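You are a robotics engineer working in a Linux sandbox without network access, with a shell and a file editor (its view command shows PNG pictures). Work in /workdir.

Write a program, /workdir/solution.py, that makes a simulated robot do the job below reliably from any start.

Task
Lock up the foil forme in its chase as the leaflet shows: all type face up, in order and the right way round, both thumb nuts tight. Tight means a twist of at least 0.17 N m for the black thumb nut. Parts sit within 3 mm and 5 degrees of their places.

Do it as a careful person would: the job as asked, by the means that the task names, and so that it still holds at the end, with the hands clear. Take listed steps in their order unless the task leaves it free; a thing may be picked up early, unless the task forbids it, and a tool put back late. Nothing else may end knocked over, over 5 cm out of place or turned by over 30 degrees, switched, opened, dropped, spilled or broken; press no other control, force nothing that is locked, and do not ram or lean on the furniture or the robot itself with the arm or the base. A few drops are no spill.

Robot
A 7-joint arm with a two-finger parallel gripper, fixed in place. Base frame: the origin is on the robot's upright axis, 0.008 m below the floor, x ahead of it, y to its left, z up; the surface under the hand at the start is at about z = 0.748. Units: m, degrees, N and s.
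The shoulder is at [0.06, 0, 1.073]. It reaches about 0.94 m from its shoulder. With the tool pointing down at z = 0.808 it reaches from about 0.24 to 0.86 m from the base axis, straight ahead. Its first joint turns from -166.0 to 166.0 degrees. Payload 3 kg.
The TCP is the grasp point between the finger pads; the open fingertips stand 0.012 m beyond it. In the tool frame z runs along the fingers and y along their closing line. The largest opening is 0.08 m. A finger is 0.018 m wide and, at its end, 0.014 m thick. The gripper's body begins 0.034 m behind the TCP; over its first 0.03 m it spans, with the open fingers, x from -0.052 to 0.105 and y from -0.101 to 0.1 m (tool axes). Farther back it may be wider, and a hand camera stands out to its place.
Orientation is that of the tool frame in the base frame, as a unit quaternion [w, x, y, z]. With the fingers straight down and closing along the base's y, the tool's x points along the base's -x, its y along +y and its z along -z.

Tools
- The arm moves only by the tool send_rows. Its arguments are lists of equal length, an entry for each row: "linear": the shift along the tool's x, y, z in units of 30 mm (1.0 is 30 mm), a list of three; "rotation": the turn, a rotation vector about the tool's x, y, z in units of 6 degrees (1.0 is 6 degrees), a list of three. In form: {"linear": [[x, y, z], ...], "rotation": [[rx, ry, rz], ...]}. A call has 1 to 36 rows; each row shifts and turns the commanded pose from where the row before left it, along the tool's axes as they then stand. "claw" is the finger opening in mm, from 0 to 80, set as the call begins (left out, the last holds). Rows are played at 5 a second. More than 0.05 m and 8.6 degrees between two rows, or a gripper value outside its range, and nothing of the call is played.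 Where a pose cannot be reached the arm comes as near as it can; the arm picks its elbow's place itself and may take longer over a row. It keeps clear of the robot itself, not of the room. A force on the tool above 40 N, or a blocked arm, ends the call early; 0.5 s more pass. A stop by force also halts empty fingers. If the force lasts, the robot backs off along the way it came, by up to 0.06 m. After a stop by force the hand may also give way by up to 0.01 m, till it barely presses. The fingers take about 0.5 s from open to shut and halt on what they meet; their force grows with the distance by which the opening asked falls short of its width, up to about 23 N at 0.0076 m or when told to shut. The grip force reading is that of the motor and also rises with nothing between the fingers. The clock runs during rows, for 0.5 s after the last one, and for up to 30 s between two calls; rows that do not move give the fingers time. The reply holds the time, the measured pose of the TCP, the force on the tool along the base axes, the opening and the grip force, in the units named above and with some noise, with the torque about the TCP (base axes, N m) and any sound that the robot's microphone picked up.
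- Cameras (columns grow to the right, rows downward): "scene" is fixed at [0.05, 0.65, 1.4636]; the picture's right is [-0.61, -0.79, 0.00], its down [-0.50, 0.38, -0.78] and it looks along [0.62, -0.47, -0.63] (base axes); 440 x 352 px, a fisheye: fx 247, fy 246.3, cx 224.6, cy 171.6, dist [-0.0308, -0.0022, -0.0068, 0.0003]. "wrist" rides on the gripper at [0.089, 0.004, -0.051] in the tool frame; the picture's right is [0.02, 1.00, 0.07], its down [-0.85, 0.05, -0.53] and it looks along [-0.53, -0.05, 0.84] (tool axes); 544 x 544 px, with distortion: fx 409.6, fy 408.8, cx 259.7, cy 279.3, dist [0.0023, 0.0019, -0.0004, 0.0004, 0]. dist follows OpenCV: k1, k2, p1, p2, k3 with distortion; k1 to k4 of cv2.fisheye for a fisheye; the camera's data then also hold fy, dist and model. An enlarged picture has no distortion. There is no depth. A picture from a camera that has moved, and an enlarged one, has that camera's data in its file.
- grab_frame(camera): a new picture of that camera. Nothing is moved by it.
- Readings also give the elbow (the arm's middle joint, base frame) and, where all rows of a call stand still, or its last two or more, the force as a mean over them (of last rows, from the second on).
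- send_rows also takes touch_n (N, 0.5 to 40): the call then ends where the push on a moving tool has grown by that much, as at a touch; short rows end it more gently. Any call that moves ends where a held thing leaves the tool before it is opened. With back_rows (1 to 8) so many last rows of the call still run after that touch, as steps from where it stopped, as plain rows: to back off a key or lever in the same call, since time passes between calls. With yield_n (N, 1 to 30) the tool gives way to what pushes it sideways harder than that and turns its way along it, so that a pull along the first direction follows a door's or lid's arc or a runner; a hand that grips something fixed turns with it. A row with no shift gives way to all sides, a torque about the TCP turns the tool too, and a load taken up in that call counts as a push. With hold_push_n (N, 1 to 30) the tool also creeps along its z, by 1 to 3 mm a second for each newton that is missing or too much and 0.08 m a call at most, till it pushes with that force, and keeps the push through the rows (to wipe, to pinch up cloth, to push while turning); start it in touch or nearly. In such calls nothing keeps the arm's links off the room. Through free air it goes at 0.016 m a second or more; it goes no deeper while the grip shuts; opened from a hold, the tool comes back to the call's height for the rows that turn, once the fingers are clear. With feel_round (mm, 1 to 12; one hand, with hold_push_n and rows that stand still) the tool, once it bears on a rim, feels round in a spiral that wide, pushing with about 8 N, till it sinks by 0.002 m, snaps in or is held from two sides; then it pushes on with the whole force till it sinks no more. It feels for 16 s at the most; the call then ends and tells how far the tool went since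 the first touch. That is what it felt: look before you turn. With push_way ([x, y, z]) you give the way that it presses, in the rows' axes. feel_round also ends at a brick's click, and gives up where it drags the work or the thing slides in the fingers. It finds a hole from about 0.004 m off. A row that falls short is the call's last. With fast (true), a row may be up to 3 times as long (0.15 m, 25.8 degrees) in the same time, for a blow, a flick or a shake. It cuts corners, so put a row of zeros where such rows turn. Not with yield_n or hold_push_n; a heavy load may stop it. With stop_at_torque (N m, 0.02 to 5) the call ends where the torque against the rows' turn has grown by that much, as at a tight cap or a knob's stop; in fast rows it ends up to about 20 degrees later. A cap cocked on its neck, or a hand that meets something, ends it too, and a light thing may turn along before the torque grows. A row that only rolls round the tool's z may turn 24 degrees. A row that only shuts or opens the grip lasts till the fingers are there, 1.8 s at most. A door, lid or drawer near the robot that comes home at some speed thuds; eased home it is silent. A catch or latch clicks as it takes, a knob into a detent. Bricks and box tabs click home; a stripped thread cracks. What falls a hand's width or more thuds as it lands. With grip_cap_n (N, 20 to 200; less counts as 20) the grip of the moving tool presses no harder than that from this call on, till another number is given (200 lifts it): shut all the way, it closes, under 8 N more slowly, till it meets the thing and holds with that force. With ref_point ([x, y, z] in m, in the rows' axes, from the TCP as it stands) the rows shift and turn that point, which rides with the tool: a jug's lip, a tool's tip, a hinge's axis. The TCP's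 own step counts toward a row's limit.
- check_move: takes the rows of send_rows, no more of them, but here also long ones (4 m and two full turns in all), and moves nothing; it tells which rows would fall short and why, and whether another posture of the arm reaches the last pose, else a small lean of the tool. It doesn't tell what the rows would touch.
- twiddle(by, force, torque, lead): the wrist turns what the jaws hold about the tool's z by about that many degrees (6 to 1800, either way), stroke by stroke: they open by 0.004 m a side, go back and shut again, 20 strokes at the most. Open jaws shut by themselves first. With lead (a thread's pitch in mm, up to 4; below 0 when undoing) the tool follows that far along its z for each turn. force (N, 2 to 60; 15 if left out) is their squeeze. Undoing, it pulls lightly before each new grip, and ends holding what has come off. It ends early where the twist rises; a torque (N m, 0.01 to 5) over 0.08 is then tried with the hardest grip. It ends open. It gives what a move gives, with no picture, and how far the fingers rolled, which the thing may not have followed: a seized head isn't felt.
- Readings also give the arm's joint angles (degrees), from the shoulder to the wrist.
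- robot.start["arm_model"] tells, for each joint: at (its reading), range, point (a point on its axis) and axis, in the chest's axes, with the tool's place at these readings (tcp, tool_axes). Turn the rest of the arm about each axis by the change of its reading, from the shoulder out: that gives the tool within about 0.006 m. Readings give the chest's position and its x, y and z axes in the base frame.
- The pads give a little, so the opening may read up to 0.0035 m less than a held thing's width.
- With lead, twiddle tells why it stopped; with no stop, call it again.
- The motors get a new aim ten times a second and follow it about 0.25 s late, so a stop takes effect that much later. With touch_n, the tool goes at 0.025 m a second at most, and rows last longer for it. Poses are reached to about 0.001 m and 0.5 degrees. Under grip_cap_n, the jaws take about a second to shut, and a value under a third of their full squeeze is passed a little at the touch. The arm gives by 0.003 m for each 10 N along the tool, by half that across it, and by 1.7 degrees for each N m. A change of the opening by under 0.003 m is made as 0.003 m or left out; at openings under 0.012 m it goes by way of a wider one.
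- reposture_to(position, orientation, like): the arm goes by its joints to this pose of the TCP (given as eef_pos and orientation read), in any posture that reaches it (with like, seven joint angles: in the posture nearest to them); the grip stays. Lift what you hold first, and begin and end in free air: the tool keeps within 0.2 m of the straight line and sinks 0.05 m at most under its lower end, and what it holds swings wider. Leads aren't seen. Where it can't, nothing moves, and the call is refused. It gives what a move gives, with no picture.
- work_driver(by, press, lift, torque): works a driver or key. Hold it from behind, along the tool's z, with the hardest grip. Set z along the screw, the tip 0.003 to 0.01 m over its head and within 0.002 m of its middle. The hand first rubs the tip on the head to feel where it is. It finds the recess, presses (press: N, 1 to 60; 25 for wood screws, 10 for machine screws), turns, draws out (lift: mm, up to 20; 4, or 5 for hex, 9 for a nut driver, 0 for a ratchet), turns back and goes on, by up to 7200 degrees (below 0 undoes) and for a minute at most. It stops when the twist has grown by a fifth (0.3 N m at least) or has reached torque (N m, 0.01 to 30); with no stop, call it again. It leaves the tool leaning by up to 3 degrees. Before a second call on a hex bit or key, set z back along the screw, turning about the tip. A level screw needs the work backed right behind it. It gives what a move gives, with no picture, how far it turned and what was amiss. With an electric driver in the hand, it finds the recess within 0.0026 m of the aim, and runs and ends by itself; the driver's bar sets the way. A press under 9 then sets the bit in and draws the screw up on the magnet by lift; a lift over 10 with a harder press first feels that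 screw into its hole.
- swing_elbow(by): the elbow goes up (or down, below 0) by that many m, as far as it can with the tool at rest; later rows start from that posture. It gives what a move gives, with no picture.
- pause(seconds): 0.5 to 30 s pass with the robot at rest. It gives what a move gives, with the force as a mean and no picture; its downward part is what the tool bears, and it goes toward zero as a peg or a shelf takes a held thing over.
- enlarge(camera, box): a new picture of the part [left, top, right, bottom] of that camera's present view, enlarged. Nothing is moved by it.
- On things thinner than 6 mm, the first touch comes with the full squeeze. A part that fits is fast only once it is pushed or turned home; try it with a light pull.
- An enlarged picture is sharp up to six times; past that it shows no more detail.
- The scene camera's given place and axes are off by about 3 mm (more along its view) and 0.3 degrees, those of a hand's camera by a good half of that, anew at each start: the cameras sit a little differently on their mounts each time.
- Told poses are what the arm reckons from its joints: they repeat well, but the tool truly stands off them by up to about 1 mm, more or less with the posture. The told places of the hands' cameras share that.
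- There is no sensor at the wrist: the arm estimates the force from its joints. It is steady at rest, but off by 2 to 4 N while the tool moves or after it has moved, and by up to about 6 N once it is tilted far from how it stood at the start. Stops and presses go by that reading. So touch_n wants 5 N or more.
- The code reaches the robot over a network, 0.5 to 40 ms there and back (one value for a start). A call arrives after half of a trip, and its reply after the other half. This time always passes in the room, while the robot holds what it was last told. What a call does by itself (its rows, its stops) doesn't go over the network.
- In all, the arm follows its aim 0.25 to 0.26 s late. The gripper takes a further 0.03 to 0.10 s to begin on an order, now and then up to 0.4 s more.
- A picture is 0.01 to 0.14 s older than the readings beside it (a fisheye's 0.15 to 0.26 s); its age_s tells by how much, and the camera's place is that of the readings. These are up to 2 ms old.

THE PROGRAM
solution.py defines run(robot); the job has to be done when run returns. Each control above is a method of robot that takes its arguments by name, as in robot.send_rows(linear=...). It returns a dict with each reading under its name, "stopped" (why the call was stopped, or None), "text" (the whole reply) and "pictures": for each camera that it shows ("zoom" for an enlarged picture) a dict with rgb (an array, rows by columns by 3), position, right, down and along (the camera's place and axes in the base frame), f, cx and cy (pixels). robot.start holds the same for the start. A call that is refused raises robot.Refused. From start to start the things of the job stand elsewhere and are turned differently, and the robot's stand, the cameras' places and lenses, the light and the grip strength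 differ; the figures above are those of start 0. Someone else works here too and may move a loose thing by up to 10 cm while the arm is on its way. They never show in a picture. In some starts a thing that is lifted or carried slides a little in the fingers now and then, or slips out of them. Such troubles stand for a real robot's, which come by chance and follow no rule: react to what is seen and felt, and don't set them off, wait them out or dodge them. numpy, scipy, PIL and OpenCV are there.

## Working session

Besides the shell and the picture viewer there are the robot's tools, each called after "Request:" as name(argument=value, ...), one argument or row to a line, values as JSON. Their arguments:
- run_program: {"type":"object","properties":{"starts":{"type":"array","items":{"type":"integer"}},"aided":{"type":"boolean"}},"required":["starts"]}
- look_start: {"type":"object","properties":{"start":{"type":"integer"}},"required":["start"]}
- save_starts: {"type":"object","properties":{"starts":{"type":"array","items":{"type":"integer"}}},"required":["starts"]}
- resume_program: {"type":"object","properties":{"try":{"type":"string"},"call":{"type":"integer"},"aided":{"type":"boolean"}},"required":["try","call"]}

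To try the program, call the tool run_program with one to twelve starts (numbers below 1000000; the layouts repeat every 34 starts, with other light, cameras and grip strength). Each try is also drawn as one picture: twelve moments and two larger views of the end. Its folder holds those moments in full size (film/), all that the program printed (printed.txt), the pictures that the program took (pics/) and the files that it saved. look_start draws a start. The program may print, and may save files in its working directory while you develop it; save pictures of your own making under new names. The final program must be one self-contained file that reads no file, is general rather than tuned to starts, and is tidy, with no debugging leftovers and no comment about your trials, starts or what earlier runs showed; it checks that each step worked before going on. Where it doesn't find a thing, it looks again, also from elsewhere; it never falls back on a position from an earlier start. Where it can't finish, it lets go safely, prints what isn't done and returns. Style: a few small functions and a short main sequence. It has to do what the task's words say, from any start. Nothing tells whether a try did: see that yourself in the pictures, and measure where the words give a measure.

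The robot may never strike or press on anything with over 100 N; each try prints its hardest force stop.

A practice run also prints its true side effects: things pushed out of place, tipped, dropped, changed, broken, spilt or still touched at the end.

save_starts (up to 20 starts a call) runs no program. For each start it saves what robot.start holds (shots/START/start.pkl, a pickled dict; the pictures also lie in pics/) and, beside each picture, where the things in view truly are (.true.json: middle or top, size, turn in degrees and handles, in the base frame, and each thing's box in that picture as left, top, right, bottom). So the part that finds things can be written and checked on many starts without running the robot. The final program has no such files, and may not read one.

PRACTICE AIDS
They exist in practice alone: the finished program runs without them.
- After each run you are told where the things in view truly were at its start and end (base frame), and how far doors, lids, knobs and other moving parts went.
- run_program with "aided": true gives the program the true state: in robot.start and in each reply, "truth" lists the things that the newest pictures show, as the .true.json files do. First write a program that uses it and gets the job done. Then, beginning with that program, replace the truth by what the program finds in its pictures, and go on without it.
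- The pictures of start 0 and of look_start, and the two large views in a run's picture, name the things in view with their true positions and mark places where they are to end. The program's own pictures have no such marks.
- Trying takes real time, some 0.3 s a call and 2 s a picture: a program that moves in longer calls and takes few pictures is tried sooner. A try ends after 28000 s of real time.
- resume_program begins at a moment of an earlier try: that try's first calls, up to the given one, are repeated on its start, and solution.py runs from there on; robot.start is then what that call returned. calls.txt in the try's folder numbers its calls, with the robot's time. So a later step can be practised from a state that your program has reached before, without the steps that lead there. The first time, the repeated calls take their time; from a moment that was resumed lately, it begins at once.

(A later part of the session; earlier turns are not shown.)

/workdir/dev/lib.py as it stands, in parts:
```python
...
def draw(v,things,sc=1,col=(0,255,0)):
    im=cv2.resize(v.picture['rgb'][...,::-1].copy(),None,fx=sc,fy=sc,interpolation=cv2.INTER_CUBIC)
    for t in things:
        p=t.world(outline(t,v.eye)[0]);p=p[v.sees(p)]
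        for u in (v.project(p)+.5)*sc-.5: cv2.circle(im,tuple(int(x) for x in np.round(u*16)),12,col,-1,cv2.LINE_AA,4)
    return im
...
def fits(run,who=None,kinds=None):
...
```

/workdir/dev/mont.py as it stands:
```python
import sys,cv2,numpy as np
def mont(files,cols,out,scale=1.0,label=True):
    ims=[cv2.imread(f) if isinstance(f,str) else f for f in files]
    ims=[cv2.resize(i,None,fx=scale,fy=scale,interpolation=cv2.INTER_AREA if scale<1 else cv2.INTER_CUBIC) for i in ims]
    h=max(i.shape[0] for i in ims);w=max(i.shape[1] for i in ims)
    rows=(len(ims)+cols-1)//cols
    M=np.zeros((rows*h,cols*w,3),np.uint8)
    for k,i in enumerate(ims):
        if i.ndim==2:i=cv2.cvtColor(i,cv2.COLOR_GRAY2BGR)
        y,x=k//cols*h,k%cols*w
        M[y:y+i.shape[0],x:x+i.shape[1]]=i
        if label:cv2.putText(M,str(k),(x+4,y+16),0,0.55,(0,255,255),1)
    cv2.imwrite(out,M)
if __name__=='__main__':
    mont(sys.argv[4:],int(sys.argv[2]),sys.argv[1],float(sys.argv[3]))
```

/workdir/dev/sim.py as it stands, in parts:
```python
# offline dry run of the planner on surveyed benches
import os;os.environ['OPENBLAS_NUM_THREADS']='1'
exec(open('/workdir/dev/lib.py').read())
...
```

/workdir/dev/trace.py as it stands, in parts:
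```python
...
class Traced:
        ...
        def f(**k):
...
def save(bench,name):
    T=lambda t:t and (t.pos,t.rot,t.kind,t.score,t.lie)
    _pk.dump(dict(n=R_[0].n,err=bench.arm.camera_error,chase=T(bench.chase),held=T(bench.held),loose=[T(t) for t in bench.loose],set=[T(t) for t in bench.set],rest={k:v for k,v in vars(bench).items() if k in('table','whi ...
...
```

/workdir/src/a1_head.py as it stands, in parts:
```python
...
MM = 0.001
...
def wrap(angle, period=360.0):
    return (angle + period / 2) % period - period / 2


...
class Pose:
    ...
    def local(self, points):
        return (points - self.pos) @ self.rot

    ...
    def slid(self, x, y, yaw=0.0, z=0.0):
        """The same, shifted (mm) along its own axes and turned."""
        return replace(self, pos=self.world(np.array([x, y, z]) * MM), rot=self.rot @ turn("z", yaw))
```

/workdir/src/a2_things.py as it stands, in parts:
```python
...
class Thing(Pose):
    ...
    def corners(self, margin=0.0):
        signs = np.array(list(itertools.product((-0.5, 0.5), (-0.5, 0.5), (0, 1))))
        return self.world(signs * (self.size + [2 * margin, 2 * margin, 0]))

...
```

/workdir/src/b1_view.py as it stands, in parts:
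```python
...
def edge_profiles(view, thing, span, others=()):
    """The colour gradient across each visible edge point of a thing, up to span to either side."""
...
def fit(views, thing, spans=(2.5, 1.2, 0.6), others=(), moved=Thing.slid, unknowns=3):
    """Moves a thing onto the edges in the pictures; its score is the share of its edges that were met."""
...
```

```bash
cd /workdir && sed -n 75,150p src/b1_view.py; cat > /tmp/t.py <<'EOF'
exec(open('/workdir/dev/lib.py').read())
ims=[]
for r in('027_start10','027_start14'):
    k=0
    for v,g,t,o in fits(r,'see','rule'):
        if t.score<.55 and k!=v.picture['n'] and len(ims)<(2 if '10' in r else 4):
            k=v.picture['n'];print(r,k,t.score,g.local(t.pos)/MM);ims.append(draw(v,[t]))
mont(ims[:1]+ims[2:3],2,'/workdir/v/a.png')
EOF
python /tmp/t.py; grep -B11 "TROUBLE 172" runs/027_start10/trace.txt | cut -c1-130;  grep -B10 "TROUBLE 601" runs/027_start14/trace.txt | cut -c1-130
```

```text
        if facing.any():
            arc(half[0], foot, angles[facing])
    else:
        for axis, sign in itertools.product((0, 1), (-1, 1)):
            out, side = sign * np.eye(3)[axis], np.eye(3)[1 - axis]
            facing = eye @ out > half[axis]
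            rims = [(half, foot if facing else height)]
            if thing.kind == "chase":
                rims.append((INSIDE / 2, height if eye @ out > INSIDE[axis] / 2 else FLOOR))
            elif facing:
                rims.append((half, height))
                for end in (-side, side):
                    if eye @ end < half[1 - axis]:
                        corner = out * half[axis] + end * half[1 - axis]
                        line(corner + foot * UP, corner + height * UP)
            for reach, z in rims:
                middle = out * reach[axis] + z * UP
                line(middle - side * reach[1 - axis], middle + side * reach[1 - axis])
    plain = sum(map(len, points))
    relief = FACES | POCKETS if np.linalg.norm(eye) < 0.26 else FACES
    for loop in relief.get(thing.kind, []) if unit(eye - own.top) @ own.rot[:, 2] > 0.3 else []:
        loop = own.world(np.c_[loop, np.full(len(loop), own.height)])
        for a, b in zip(loop, np.roll(loop, -1, 0)):
            line(a, b, 1 if thing.kind in TYPE else 4)
    points = np.vstack(points)
    return points, np.vstack(along), np.arange(len(points)) >= plain


def edge_profiles(view, thing, span, others=()):
    """The colour gradient across each visible edge point of a thing, up to span to either side."""
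    points, along, raised = outline(thing, view.eye)
    seen = view.sees(thing.world(points), others)
    if seen.sum() < 12:
        raise Trouble(f"the {thing.kind} is out of sight")
    points, along, raised = points[seen], along[seen], raised[seen]
    pixels = view.project(thing.world(points))
    tangents = unit(view.project(thing.world(points + along * 0.1 * MM)) - pixels)
    normals = tangents[:, ::-1] * [-1, 1]
    offsets = np.arange(-(reach := int(max(span / view.pixel_size(thing.pos), 2)) + 2), reach + 0.1, 0.5)
    across = pixels[:, None] + offsets[:, None] * normals[:, None]
    colours = np.mean([view.sample(across + shift * tangents[:, None]) for shift in (-3, -1.5, 0, 1.5, 3)], 0)
    slope = 2 * ndimage.gaussian_filter1d(colours, 1.6, axis=1, order=1, mode="nearest")
    slope[raised] = np.minimum(slope[raised], 0.0)
    slope += slope - slope.mean(-1, keepdims=True)
    light = ndimage.gaussian_filter1d(colours.mean(-1), 8, axis=1, mode="nearest")
    return points, pixels, normals, offsets, np.linalg.norm(slope, axis=-1), np.maximum(light, 0) + 20


def edge_marks(view, thing, span, others=()):
    """Pairs model points with the nearest strong edges; gives a function for their weighted misses."""
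    points, pixels, normals, offsets, slope, light = edge_profiles(view, thing, span, others)
    peaks = (slope[:, 1:-1] >= slope[:, :-2]) & (slope[:, 1:-1] > slope[:, 2:])
    merit = (slope / light * np.exp(-(offsets / offsets[-1]) ** 2))[:, 1:-1] * peaks
    rows, best = np.arange(len(points)), merit.argmax(1) + 1
    before, at, after = (slope[rows, best + k] for k in (-1, 0, 1))
    shift = offsets[best] + np.clip(0.25 * (after - before) / (2 * at - before - after + 1e-6), -0.5, 0.5)
    found = pixels + shift[:, None] * normals
    weight = np.clip(merit.max(1) / 0.08, 0, 1)
    return lambda moved: ((view.project(moved.world(points)) - found) * normals).sum(1), weight


def fit(views, thing, spans=(2.5, 1.2, 0.6), others=(), moved=Thing.slid, unknowns=3):
    """Moves a thing onto the edges in the pictures; its score is the share of its edges that were met."""
    for span in spans:
        marks = [edge_marks(view, thing, span * MM, others) for view in views]
        grain = max(0.2 * span * MM / views[0].pixel_size(thing.pos), 0.4)

        def misses(change):
            return np.concatenate([miss(moved(thing, *change)) * weight for miss, weight in marks] + [0.05 * change])

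        thing = moved(thing, *least_squares(misses, np.zeros(unknowns), loss="cauchy", f_scale=grain).x)
    thing.score = np.mean(np.concatenate([(np.abs(miss(thing)) < 3 * grain) * weight for miss, weight in marks]))
    return thing


027_start10 172 0.2980442945242905 [ 1.76 -1.27  0.  ]
027_start10 260 0.5316422965888072 [ 1.37 -0.09  0.  ]
027_start14 601 0.3438365269529639 [-0.39 -1.34  0.  ]
027_start14 671 0.39195462560605965 [0.45 1.33 0.  ]
fit chase 0.98 moved [ 0.48 -0.15  0.  ] 0.0 vs true [-0.08 -1.37  0.52] 0.3
  172 enlarge seat/look_at_set/see/look {'box': [58, 0, 508, 450]}
fit rule 0.30 moved [ 1.76 -1.27  0.  ] 0.0 vs true [-0.95 -6.37  0.52] 0.3
fit rule 0.21 moved [1.75 0.29 0.  ] 0.0 vs true [ -0.91 -11.42   0.52] 0.3
fit rule 0.45 moved [-0.11 -0.21  0.  ] 0.0 vs true [ 0.9  -3.91  0.52] 0.3
fit rule 0.32 moved [-0.26 -1.27  0.  ] 0.0 vs true [-2.43 -6.37  0.52] 0.4
fit rule 0.21 moved [-0.35  0.28  0.  ] 0.0 vs true [ -2.31 -11.42   0.52] 0.3
fit rule 0.43 moved [-0.23 -0.22  0.  ] -0.0 vs true [-2.47 -3.92  0.52] 0.3
fit rule 0.32 moved [-0.54 -1.27  0.  ] 0.0 vs true [ 4.85 -6.34  0.52] 0.3
fit rule 0.21 moved [-0.52  0.27  0.  ] 0.0 vs true [  4.85 -11.37   0.52] 0.3
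fit rule 0.45 moved [ 3.4  -0.22  0.  ] 0.0 vs true [ 0.9  -3.91  0.52] 0.3
TROUBLE 172 seat/look_at_set/see the rule is not where it was thought to be
  601 enlarge seat/look_at_set/see/look {'box': [51, 0, 479, 427]}
fit rule 0.34 moved [-0.39 -1.34  0.  ] 0.1 vs true [0.15 5.21 0.6 ] -0.6
fit rule 0.44 moved [-1.72  0.46  0.  ] 0.1 vs true [-1.12 10.53  0.6 ] -0.6
fit rule 0.21 moved [-0.86 -0.01  0.  ] 0.1 vs true [-0.33  3.04  0.6 ] -0.6
fit rule 0.35 moved [-0.34 -1.32  0.  ] -0.0 vs true [3.7  5.19 0.6 ] -0.7
fit rule 0.42 moved [-0.48  0.47  0.  ] 0.1 vs true [ 3.63 10.49  0.6 ] -0.6
fit rule 0.21 moved [-0.43  0.    0.  ] 0.1 vs true [3.59 3.02 0.6 ] -0.5
fit rule 0.37 moved [ 2.8  -1.35  0.  ] 0.0 vs true [-0.15  5.2   0.6 ] -0.6
fit rule 0.43 moved [1.66 0.47 0.  ] 0.1 vs true [-1.24 10.53  0.6 ] -0.6
fit rule 0.22 moved [ 2.64 -0.01  0.  ] 0.1 vs true [-0.33  3.04  0.6 ] -0.6
TROUBLE 601 seat/look_at_set/see the rule is not where it was thought to be
```

View /workdir/v/a.png

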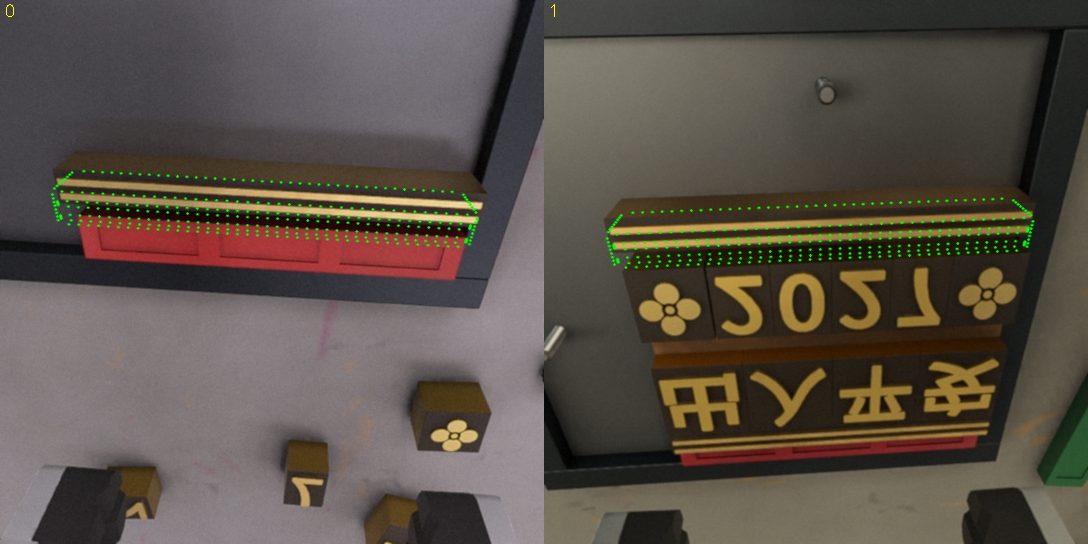

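```bash
cd /workdir && cat > dev/tr.sh <<'EOF'
#!/bin/bash
# tr.sh RUN FROM TO [width]
awk -v a=$2 -v b=$3 '/^  [0-9]+ /{n=$1} n>=a && n<=b' /workdir/runs/$1/trace.txt | sed -E "s/np.float64//g; s/ q \[[^]]*\]//; s/ send [^ ]*\/([^ \/]*\/[^ \/]*) / \1 /; s/ T -?[0-9.]+//; s/  +/ /g; s/the force on the tool changed by as much as was asked.*/touch/; s/([0-9]\.[0-9]{2})[0-9]+/\1/g" | cut -c1-${4:-125}
EOF
chmod +x dev/tr.sh; dev/tr.sh 027_start10 165 168; echo; dev/tr.sh 027_start14 595 597; echo; dev/tr.sh 027_start10 876 886; echo; dev/tr.sh 027_start10 965 967; echo; dev/tr.sh 027_start13 769 779; echo; dev/tr.sh 027_start16 1425 1435;  grep -n "STOP" runs/027_start14/trace.txt | grep -v "changed by" | cut -c1-250
```

```text
 165 push/go 4 {'claw': 60.0} [ 427.8 -310.9 787.7] F [-0.5 -2. 2.6] w 60.0 g 0 
 166 push/go 9 {'touch_n': 9} [ 427.7 -312.4 757.9] F [-0.2 -0.6 0.8] w 60.0 g 0 
 167 push/touch 7 {'touch_n': 9} [ 437.3 -302. 757.8] F [ 1.2 -1.5 -0.6] w 60.0 g 0 STOP row 5: the force on the tool changed
 168 push/go 4 [ 434.9 -304.3 757.6] F [ 0.8 -0.4 -0.5] w 60.0 g 0 

 595 push/go 9 {'touch_n': 9} [328.2 451.8 753.4] F [ 1.1 0.8 -0.5] w 60.6 g 0 
 596 push/touch 7 {'touch_n': 9} [339.3 462.3 754. ] F [0.7 1.6 1.6] w 60.6 g 0 STOP row 6: the force on the tool changed by 
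 597 push/go 4 [337.2 460.5 754.1] F [-1.1 0.4 -0.8] w 60.6 g 0 

 876 enlarge close_up/misplaced/see/look {'box': [190, 142, 407, 359]}
fit green 1.00 moved [-0.07 0.81 0. ] -0.0 vs true [0.4 1.02 0.52] -0.3
 877 travel/go 22 [ 115.7 -416.1 848. ] F [ 2.1 -0.9 -0.3] w 80.0 g 0 
 878 enlarge fetch/pick/see/look {'box': [185, 103, 418, 336]}
fit quoin 0.91 moved [-0. -1.27 0. ] 0.1 vs true None
 879 pick/go 6 {'claw': (71.5)} [ 116.9 -417. 783.2] F [ 1.4 -1.1 -0.3] w 72.0 g 0 
 880 pick/go 10 {'touch_n': 9} [ 116.7 -417.2 748.4] F [-0.2 -1. -0.1] w 72.0 g 0 
 881 pick/claw 4 {'claw': 0.0} [ 116.7 -417.2 748.4] F [-0.2 -1.7 -0.4] w 59.5 g 44 
 882 pick/go 6 [ 116.8 -416.9 778.9] F [-0.3 -1. -3.2] w 59.5 g 44 
 883 travel/go 34 [ 358.9 -378.9 789.7] F [-0.2 -0.9 -1.5] w 59.5 g 44 
 884 grab_frame fetch/see_chase/look 
fit chase 0.95 moved [ 1.91 -0.08 0. ] -0.2 vs true [ 1.52 -0.8 0.52] -0.4
 885 send lay_in/go 4 [ 360.6 -381.3 786.2] F [ 0.3 -1.4 -1.3] w 59.5 g 44 
 886 send lay_in/touch 8 {'touch_n': 9} [ 360.1 -380.7 770.7] F [ 0. -0.5 -2.4] w 59.5 g 44 STOP row 6: the force on the tool
TROUBLE 886 lay_in the quoin did not get down to the floor

 965 grab_frame fetch/see_chase/look 
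fit chase 0.97 moved [ 1.7 -0.27 0. ] -0.2 vs true [ 1.53 -1.08 0.52] -0.4
 966 send lay_in/go 4 [ 360.2 -381.4 786.4] F [ 0.6 -1. -2.3] w 59.5 g 44 
 967 send lay_in/touch 8 {'touch_n': 9} [ 359.7 -380.9 769.9] F [ 1.4 -0.9 -3.3] w 59.5 g 44 STOP row 6: the force on the too
TROUBLE 967 lay_in the quoin did not get down to the floor

 769 travel/go 25 [406.8 655.5 850.9] F [-0.8 -0.6 -0.5] w 79.6 g 0 
 770 enlarge fetch/pick/see/look {'box': [163, 128, 363, 328]}
fit quoin 0.87 moved [ 0.31 -1.58 0. ] 0.3 vs true None
 771 pick/go 6 {'claw': (71.5)} [408. 655.7 784.4] F [-0.9 -0.3 0.3] w 71.6 g 0 
 772 pick/go 10 {'touch_n': 9} [407.5 656.6 749.2] F [-0.6 0. -0.6] w 71.6 g 0 
 773 pick/claw 4 {'claw': 0.0} [407.5 656.6 749.1] F [-0.8 -0.3 -0.4] w 59.8 g 36 
 774 pick/go 6 [408. 656.7 779.9] F [ 0.7 -0.8 -1.7] w 59.8 g 36 
 775 travel/go 36 [487.5 529.8 790.7] F [-0.2 -0.6 -0.6] w 59.8 g 36 
 776 travel/go 1 [487.5 529.8 790.3] F [-0.3 -0.8 -0.4] w 59.8 g 36 
 777 grab_frame fetch/see_chase/look 
fit chase 0.91 moved [ 0.11 -0.59 0. ] 0.1 vs true [ 0.8 -0.95 0.61] 0.2
 778 send lay_in/go 4 [487.8 531.2 787.3] F [-1. -0.1 -1.6] w 59.8 g 36 
 779 send lay_in/touch 8 {'touch_n': 9} [488. 531.4 771. ] F [-1.2 -0.8 -2.2] w 59.8 g 36 STOP row 6: the force on the tool c
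TROUBLE 779 lay_in the quoin did not get down to the floor

 1425 enlarge close_up/misplaced/see/look {'box': [253, 35, 403, 185]}
fit quoin 0.90 moved [ 0.17 -0.2 0. ] 0.2 vs true None
 1426 travel/go 12 [460.8 279.1 854. ] F [-1.1 2.5 -1.8] w 79.6 g 0 
 1427 enlarge fetch/pick/see/look {'box': [133, 77, 373, 317]}
fit quoin 0.80 moved [ 0.46 -0.54 0. ] -0.3 vs true None
 1428 pick/go 6 {'claw': (71.5)} [460.6 277.5 789.9] F [-0.3 2.5 -1.3] w 71.8 g 0 
 1429 pick/go 10 {'touch_n': 9} [459.7 277.7 754.6] F [ 1.7 2.1 -2.1] w 71.8 g 0 
 1430 pick/claw 4 {'claw': 0.0} [459.5 278.2 754.6] F [ 2.1 1.5 -1.8] w 59.7 g 37 
 1431 pick/go 6 [460.6 277.7 784.3] F [ 1.4 1.1 -5.6] w 59.7 g 37 
 1432 travel/go 15 [539.9 423.8 794.8] F [-1.5 0. -4. ] w 59.7 g 37 
 1433 grab_frame fetch/see_chase/look 
fit chase 0.98 moved [0.14 0.44 0. ] -0.0 vs true [-0.16 0.85 0.49] 0.1
 1434 send lay_in/go 3 [539.8 423.6 792.1] F [-0.1 0.2 -3.1] w 59.7 g 37 
 1435 send lay_in/touch 8 {'touch_n': 9} [540.3 424.3 780.6] F [ 0.6 0.7 -0.4] w 59.7 g 37 STOP row 5: the force on the tool 
TROUBLE 1435 lay_in the quoin did not get down to the floor
123:  119 send lay_in/let_go/claw 4 {'claw': 21.1} [457.3 493.2 752. ] F [ 1.4  1.  -0.7] T 0.07 w 26.1 g 0 q [ 60  44  -9 105  11  31  94] STOP row 2: the force on the tool passed its limit at 40 N (the 
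```

```bash
cd /workdir && dev/tr.sh 027_start14 108 124 200;  grep "^  119 " runs/027_start14/trace.txt | cut -c150-; echo; dev/tr.sh 027_start16 1303 1306; echo; dev/tr.sh 027_start12 423 425; grep -h "fit chase" runs/027_start*/trace.txt | awk '{print int($3*10)/10}' | sort | uniq -c
```

```text
 108 pick/go 10 {'touch_n': 9} [617.4 473.5 743.8] F [-0.7 1.7 0.7] w 29.7 g 0 
 109 pick/claw 4 {'claw': 0.0} [617.4 473.5 743.9] F [-0.8 1.6 0.9] w 17.1 g 33 
 110 pick/go 6 [617.1 472.7 775. ] F [-1.5 0.1 -2.5] w 17.1 g 33 
 111 travel/go 34 [456.6 492.9 785.3] F [-1.1 1.2 -1.1] w 17.1 g 33 
 112 grab_frame fetch/see_chase/look 
fit chase 1.00 moved [0.28 0.58 0. ] 0.1 vs true [0.45 0.11 0.6 ] 0.5
 113 send lay_in/go 4 [460.3 489.9 782.5] F [ 0.2 1.9 -1.6] w 17.1 g 34 
 114 send lay_in/touch 8 {'touch_n': 9} [460.8 489.7 757. ] F [-0.2 1.9 1.5] w 17.1 g 33 
 115 send lay_in/touch 9 {'touch_n': 6} [459.9 490.4 752. ] F [-0.6 1.4 -1. ] w 17.1 g 33 STOP row 9: the force on the tool changed by as much as was aske
 116 send lay_in 6 {'touch_n': 7} [457.9 493.2 754.8] F [-0.6 -0.9 -0.9] w 17.1 g 33 
 117 send lay_in/touch 3 {'touch_n': 9} [457.9 493.2 754.9] F [-0.6 -0.9 -0.9] w 17.1 g 33 
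 118 send lay_in/touch 8 {'touch_n': 6} [458.1 493.9 752. ] F [-2. 0.7 0.5] w 17.1 g 33 STOP row 7: the force on the tool changed by as much as was aske
 119 let_go/claw 4 {'claw': 21.1} [457.3 493.2 752. ] F [ 1.4 1. -0.7] w 26.1 g 0 STOP row 2: the force on the tool passed its limit at 40 N (the 
 120 let_go/go 6 [457.9 493.5 786.8] F [-0.6 1.5 -1.8] w 26.1 g 0 
 121 travel/go 13 [445.6 531.4 856.4] F [-0.5 0.5 -1.7] w 26.1 g 0 
 122 grab_frame seat/look_at_set/see_chase/look 
fit chase 0.98 moved [-0.33 -0.48 0. ] -0.1 vs true [ 0.12 -0.37 0.6 ] -0.6
 123 enlarge seat/look_at_set/see/look {'box': [86, 0, 483, 397]}
fit red 0.98 moved [0.06 0.73 0. ] 0.6 vs true [-0.25 0.81 0.6 ] -0.0
 124 travel/go 9 [405.3 520.2 803.3] F [0.8 0.6 0.4] w 26.1 g 0 
he force on the tool passed its limit at 40 N (the 

 1303 travel/go 29 [417.3 322.5 854.6] F [ 0.3 2.1 -1.3] w 80.0 g 0 
 1304 enlarge fetch/pick/see/look {'box': [132, 79, 371, 318]}
fit quoin 0.91 moved [ 0.02 -0.45 0. ] -0.0 vs true None
 1305 pick/go 6 {'claw': (71.5)} [416.6 322.6 789.6] F [-0.1 1. -1.5] w 72.2 g 0 
 1306 pick/go 10 {'touch_n': 9} [417.3 323.4 764.4] F [-0.8 1. -0.7] w 71.8 g 0 STOP row 8: the force on the tool changed by 
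TROUBLE 1306 fetch/pick/go row 8: touch

 423 pick/go 6 [150.2 670.3 789.3] F [ 1.4 -0.3 -3.9] w 29.6 g 23 
 424 travel/go 15 [350.8 505.9 800.4] F [-0.6 2.3 -2.4] w 29.6 g 22 
 425 grab_frame fetch/see_chase/look 
fit chase 0.47 moved [2.34 2.15 0. ] 1.2 vs true [2.97 2.07 0.06] 1.2
TROUBLE 425 fetch/see_chase the chase is no longer where it was
      1 0.4
      1 0.5
      7 0.6
     15 0.7
     58 0.8
    335 0.9
    112 1
```

```bash
cd /workdir && grep -H "fit chase 0\.[4567]" runs/027_start*/trace.txt | sed 's/runs.027_//; s/.trace.txt//; s/  */ /g' | sort -k3 | head -12; cat > /tmp/t.py <<'EOF'
exec(open('/workdir/dev/lib.py').read())
ims=[]
for r in('027_start12',):
    for v,g,t,o in fits(r,'see_chase'):
        if t.score<.7: ims.append(draw(v,[t]));print(v.picture['n'],t.score,fit([v],g,(1.5,.8),o).score)
mont(ims[:2],2,'/workdir/v/a.png')
EOF
python /tmp/t.py;  grep -h "let_go/claw" runs/02[47]_start*/trace.txt | sed -E "s/.*claw': ([0-9.]+).* w ([0-9.]+).*/\1 \2/" | awk '{print int($2-$1+100.5)-100}' | sort -n | uniq -c
```

```text
start12:fit chase 0.47 moved [2.34 2.15 0. ] 1.2 vs true [2.97 2.07 0.06] 1.2
start15:fit chase 0.58 moved [0.89 0.28 0. ] 0.9 vs true [ 1.41 -0.22 0.52] 1.3
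start14:fit chase 0.63 moved [0.7 0.83 0. ] -0.1 vs true [0.68 0.06 0.6 ] -0.6
start10:fit chase 0.65 moved [-0.35 -1. 0. ] 0.1 vs true [ 0.17 -1.11 0.52] -0.3
start9:fit chase 0.65 moved [0.1 0.64 0. ] 0.1 vs true [-0.23 0.02 0.41] -0.1
start15:fit chase 0.66 moved [-1.4 -0.11 0. ] 0.1 vs true [-1.08 -0.7 0.52] 0.6
start15:fit chase 0.66 moved [-3.22 1.8 0. ] 1.0 vs true [-3.68 2.14 0.52] 1.4
start11:fit chase 0.67 moved [0.76 0.94 0. ] -1.5 vs true [1.79 1.78 0.54] -1.5
start14:fit chase 0.68 moved [ 3. -0.12 0. ] 0.0 vs true [ 3.08 -0.64 0.6 ] -0.5
start11:fit chase 0.70 moved [ 0.73 -0.09 0. ] 0.2 vs true [1.86 0.72 0.54] 0.2
start11:fit chase 0.71 moved [0.15 0.35 0. ] 0.1 vs true [1.06 0.78 0.54] 0.2
start10:fit chase 0.73 moved [-1.49 0.71 0. ] -0.0 vs true [-1.83 -0.07 0.52] -0.3
425 0.475 0.7948717948717948
    298 0
      1 5
```

View /workdir/v/a.png

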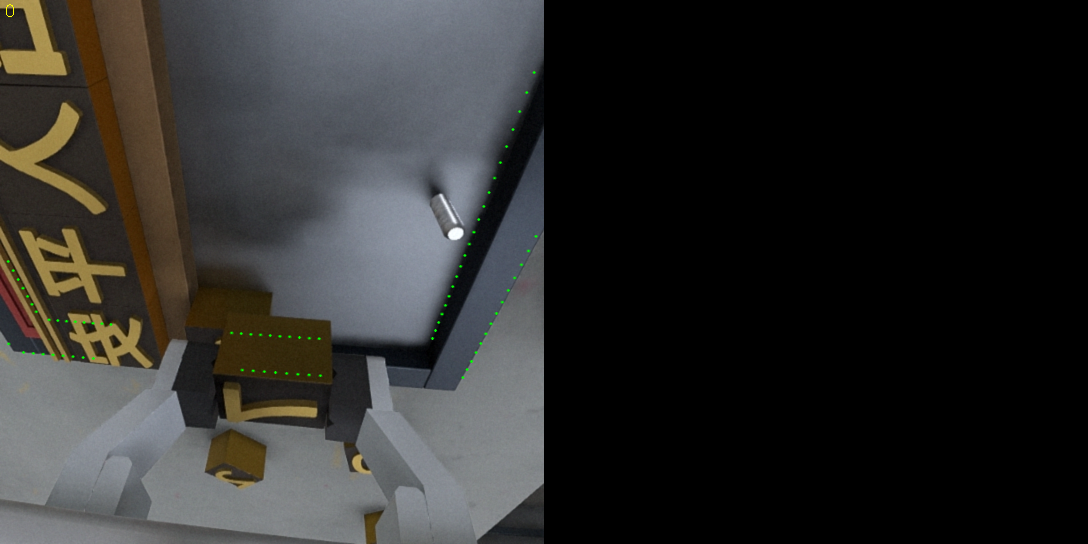

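```bash
cd /workdir && cat > /tmp/t.py <<'EOF'
import os;os.environ['OPENBLAS_NUM_THREADS']='1'
exec(open('/workdir/dev/lib.py').read())
import multiprocessing as mp
def one(r):
    L=list(fits(r,'see_chase'));out=[]
    for k,(v,g,t,o) in enumerate(L):
        N=[x[2] for x in L[max(k-4,0):k+5]];ref=g.slid(*np.median([[*g.local(n.pos)[:2]/MM,wrap(n.yaw-g.yaw)] for n in N],0))
        a=fit([v],g,(1.5,.8),o);e=lambda x:np.linalg.norm(x.corners()-ref.corners(),axis=1).max()/MM
        out.append((t.score,e(t),a.score,e(a),e(g),len(edge_profiles(v,t,MM,o)[0])))
    return out
with mp.Pool(2) as P: A=np.vstack(P.map(one,['027_start%d'%s for s in range(9,17)]))
np.save('/tmp/A.npy',A)
best=np.where(A[:,0]>A[:,2]+.02,A[:,1],A[:,3]);sc=np.maximum(A[:,0],A[:,2])
for n,e in(('wide',A[:,1]),('tight',A[:,3]),('best',best),('keep',np.where(sc<.8,A[:,4],best))): print(n,np.percentile(e,[50,90,98,100]),(e>2).sum())
print(A[(best>1.9)|(sc<.75)])
EOF
time python /tmp/t.py
```

```text
wide [0.3  0.88 2.28 7.07] 13
tight [0.3  0.84 1.75 5.2 ] 9
best [0.3  0.87 1.75 7.07] 9
keep [0.29 0.76 1.36 4.59] 4
[[  1.     2.48   1.     2.47   0.36  12.  ]
 [  0.65   0.83   0.65   0.83   0.15  84.  ]
 [  1.     2.12   1.     2.12   0.13  41.  ]
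 [  0.73   1.39   0.75   1.56   0.36  22.  ]
 [  0.65   0.7    0.65   0.7    1.08 165.  ]
 [  0.8    5.32   0.74   0.51   0.24  27.  ]
 [  0.7    1.2    0.7    1.2    0.12  56.  ]
 [  0.79   7.07   0.69   1.27   0.33  39.  ]
 [  0.71   0.27   0.71   0.27   0.28 171.  ]
 [  0.63   0.8    0.63   0.81   0.49  90.  ]
 [  0.68   2.91   0.66   3.     0.24  38.  ]
 [  1.     2.1    1.     2.11   0.1   26.  ]
 [  0.58   3.54   0.74   1.74   0.74 123.  ]
 [  0.66   1.74   0.71   1.1    0.41  86.  ]
 [  0.77   3.63   0.77   3.55   0.12  44.  ]
 [  0.77   3.14   0.77   3.16   0.35  44.  ]
 [  0.81   4.54   0.89   4.59   0.27  36.  ]
 [  0.73   0.55   0.73   0.55   0.22  46.  ]]
real	0m8.794s
user	0m14.144s
sys	0m0.805s
```

```bash
cd /workdir && cat > /tmp/t.py <<'EOF'
import glob,re,numpy as np,collections
D=collections.defaultdict(list)
for s in (9,10,11,12,13,15,16):
    L=open(f'/workdir/runs/027_start{s}/trace.txt').read().split('\n')
    for k,l in enumerate(L):
        if 'misplaced/see/look' in l:
            F=[]
            while L[k+1].startswith('fit'): k+=1;F.append(L[k])
            if F:
                b=max(F,key=lambda f:float(f.split()[2]));m=[float(x) for x in re.search(r'\[(.*?)\]',b).group(1).split()]
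                D[b.split()[1]].append((float(b.split()[2]),np.hypot(*m[:2]),F.index(b)))
                if np.hypot(*m[:2])>1.5 or F.index(b): print(s,F.index(b),re.sub(' +',' ',b))
for k,v in D.items(): v=np.array(v);print(k,len(v),'%.2f %.2f'%(v[:,0].min(),v[:,1].max()),end='; ')
EOF
python /tmp/t.py | cut -c1-400 | tail -30; grep -h SET runs/027_start9/trace.txt | sed 's/  */ /g' | tr '\n' ';'
```

```text
10 4 fit red 0.75 moved [-3.15 -3.41 0. ] -0.0 vs true [ 0.01 -0.48 0.52] -0.2
10 6 fit reglet 0.66 moved [2.85 0.87 0. ] 0.0 vs true [ 1.42 -0.77 0.52] -0.3
10 0 fit rule 0.90 moved [-1.57 0.67 0. ] 0.0 vs true [-1.23 0.2 0.52] -0.2
10 6 fit red 0.73 moved [3.53 0.14 0. ] 0.0 vs true [-0.35 -0.97 0.52] 0.5
10 5 fit reglet 0.69 moved [-2.42 4.38 0. ] 0.0 vs true [-1.28 -0.24 0.52] 0.4
10 0 fit rule 0.95 moved [-1.41 0.64 0. ] 0.0 vs true [-0.34 -0.38 0.52] 0.4
10 1 fit green 0.90 moved [0.01 0.76 0. ] 0.1 vs true [0.29 4.25 0.52] 0.4
12 0 fit peace 1.00 moved [-1.45 -0.45 0. ] 0.2 vs true [ 0.17 -0.42 0.06] 0.1
12 0 fit peace 1.00 moved [-1.44 -0.45 0. ] 0.1 vs true [ 0.3 -0.13 0.06] 0.1
13 1 fit red 0.64 moved [ 0.09 -3.16 0. ] 0.0 vs true [-0.78 0.07 0.61] 0.1
13 1 fit red 0.64 moved [ 0.04 -3.3 0. ] 0.0 vs true [-0.69 -0.16 0.61] 0.1
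13 1 fit red 0.65 moved [-0.81 -3.24 0. ] 0.1 vs true [-0.22 0.11 0.61] 0.1
13 0 fit flower 0.91 moved [-1.51 0.28 0. ] 0.2 vs true [0.88 0.27 0.61] 0.4
13 4 fit red 0.64 moved [ 2.47 -3.16 0. ] 0.0 vs true [-6.8 0.05 0.61] 0.1
13 1 fit green 0.90 moved [-1.17 0.73 0. ] -0.0 vs true [-0.9 -3.47 0.61] 0.1
13 2 fit green 0.82 moved [0.49 4.28 0. ] -0.1 vs true [0.24 0.21 0.61] 0.1
13 4 fit red 0.64 moved [-3.33 -3.5 0. ] 0.0 vs true [0.14 0.03 0.61] 0.1
13 1 fit green 0.91 moved [0.34 0.83 0. ] -0.0 vs true [-0.85 -3.46 0.61] 0.1
13 2 fit green 0.84 moved [0.56 4.17 0. ] -0.1 vs true [0.25 0.18 0.61] 0.0
13 1 fit red 0.64 moved [ 0.21 -3.6 0. ] -0.0 vs true [-0.74 0.5 0.61] 0.2
13 1 fit green 0.91 moved [0.29 0.88 0. ] -0.0 vs true [-1.01 -3.65 0.61] 0.2
15 0 fit two 0.98 moved [-1.59 -0.08 0. ] -0.1 vs true [-0.39 -0.2 0.52] 0.3
15 3 fit rule 0.78 moved [-3.56 -0.12 0. ] -0.0 vs true [ 0.97 -0.03 0.52] 0.4
15 0 fit two 0.98 moved [-1.69 -0.08 0. ] -0.1 vs true [-0.29 -0.06 0.52] 0.3
15 3 fit rule 0.78 moved [-3.45 -0.11 0. ] -0.1 vs true [0.23 0.33 0.52] 0.4
15 0 fit two 0.98 moved [-1.66 -0.07 0. ] -0.1 vs true [-0.42 0.18 0.52] 0.3
15 0 fit two 0.98 moved [-1.7 -0.19 0. ] -0.1 vs true [-0.05 0.16 0.52] 0.3
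15 3 fit rule 0.78 moved [-3.51 -0.2 0. ] -0.0 vs true [ 0.72 -0.14 0.52] 0.2
15 0 fit two 0.98 moved [-1.66 -0.26 0. ] -0.1 vs true [-0.23 -0.13 0.52] 0.2
red 51 0.55 4.83; rule 95 0.74 3.56; peace 48 0.89 1.52; level 47 0.92 1.23; enter 47 0.79 1.33; exit 47 0.89 1.41; reglet 43 0.62 5.00; flower 92 0.83 1.54; seven 46 0.91 0.64; two 90 0.91 1.71; nought 45 0.89 0.80; green 63 0.65 4.31; quoin 25 0.67 0.99; nut 14 0.89 0.40; 
SET 0 red [ 0.43 0.42 -0. ] 0.1;SET 1 rule [0.57 0.4 0. ] 0.0;SET 2 peace [ 0.75 0.63 -0. ] -0.2;SET 3 level [-0.05 0.42 0. ] -0.0;SET 4 enter [ 0.55 0.68 -0. ] -0.1;SET 5 exit [0.91 0.65 0. ] 0.0;SET 6 reglet [-0.17 1.02 -0. ] -0.0;SET 7 flower [ 0.63 0.91 -0. ] -0.2;SET 8 seven [-0.16 0.93 -0. ] -0.1;SET 9 two [0.02 0.75 0. ] -0.2;SET 10 nought [-0.09 0.43 -0. ] 0.2;SET 11 two [ 0.51 0.77 -0. ] -0.1;SET 12 flower [ 1. 0.82 -0. ] -0.1;SET 13 rule [-0.35 1.19 -0. ] 0.1;SET 14 green [ 0.13 1.19 -0. ] 0.0;SET 15 green [ 0.05 0.6 -0. ] -0.0;SET 16 quoin [ 0.13 0.2 -0. ] -0.0;SET 17 quoin [-0.26 0.53 -0. ] 0.2;SET 18 nut [ 0.03 -0.43 -0. ] 0.1;SET 19 nut [ 0.37 0.2 -0. ] 0.0;
```

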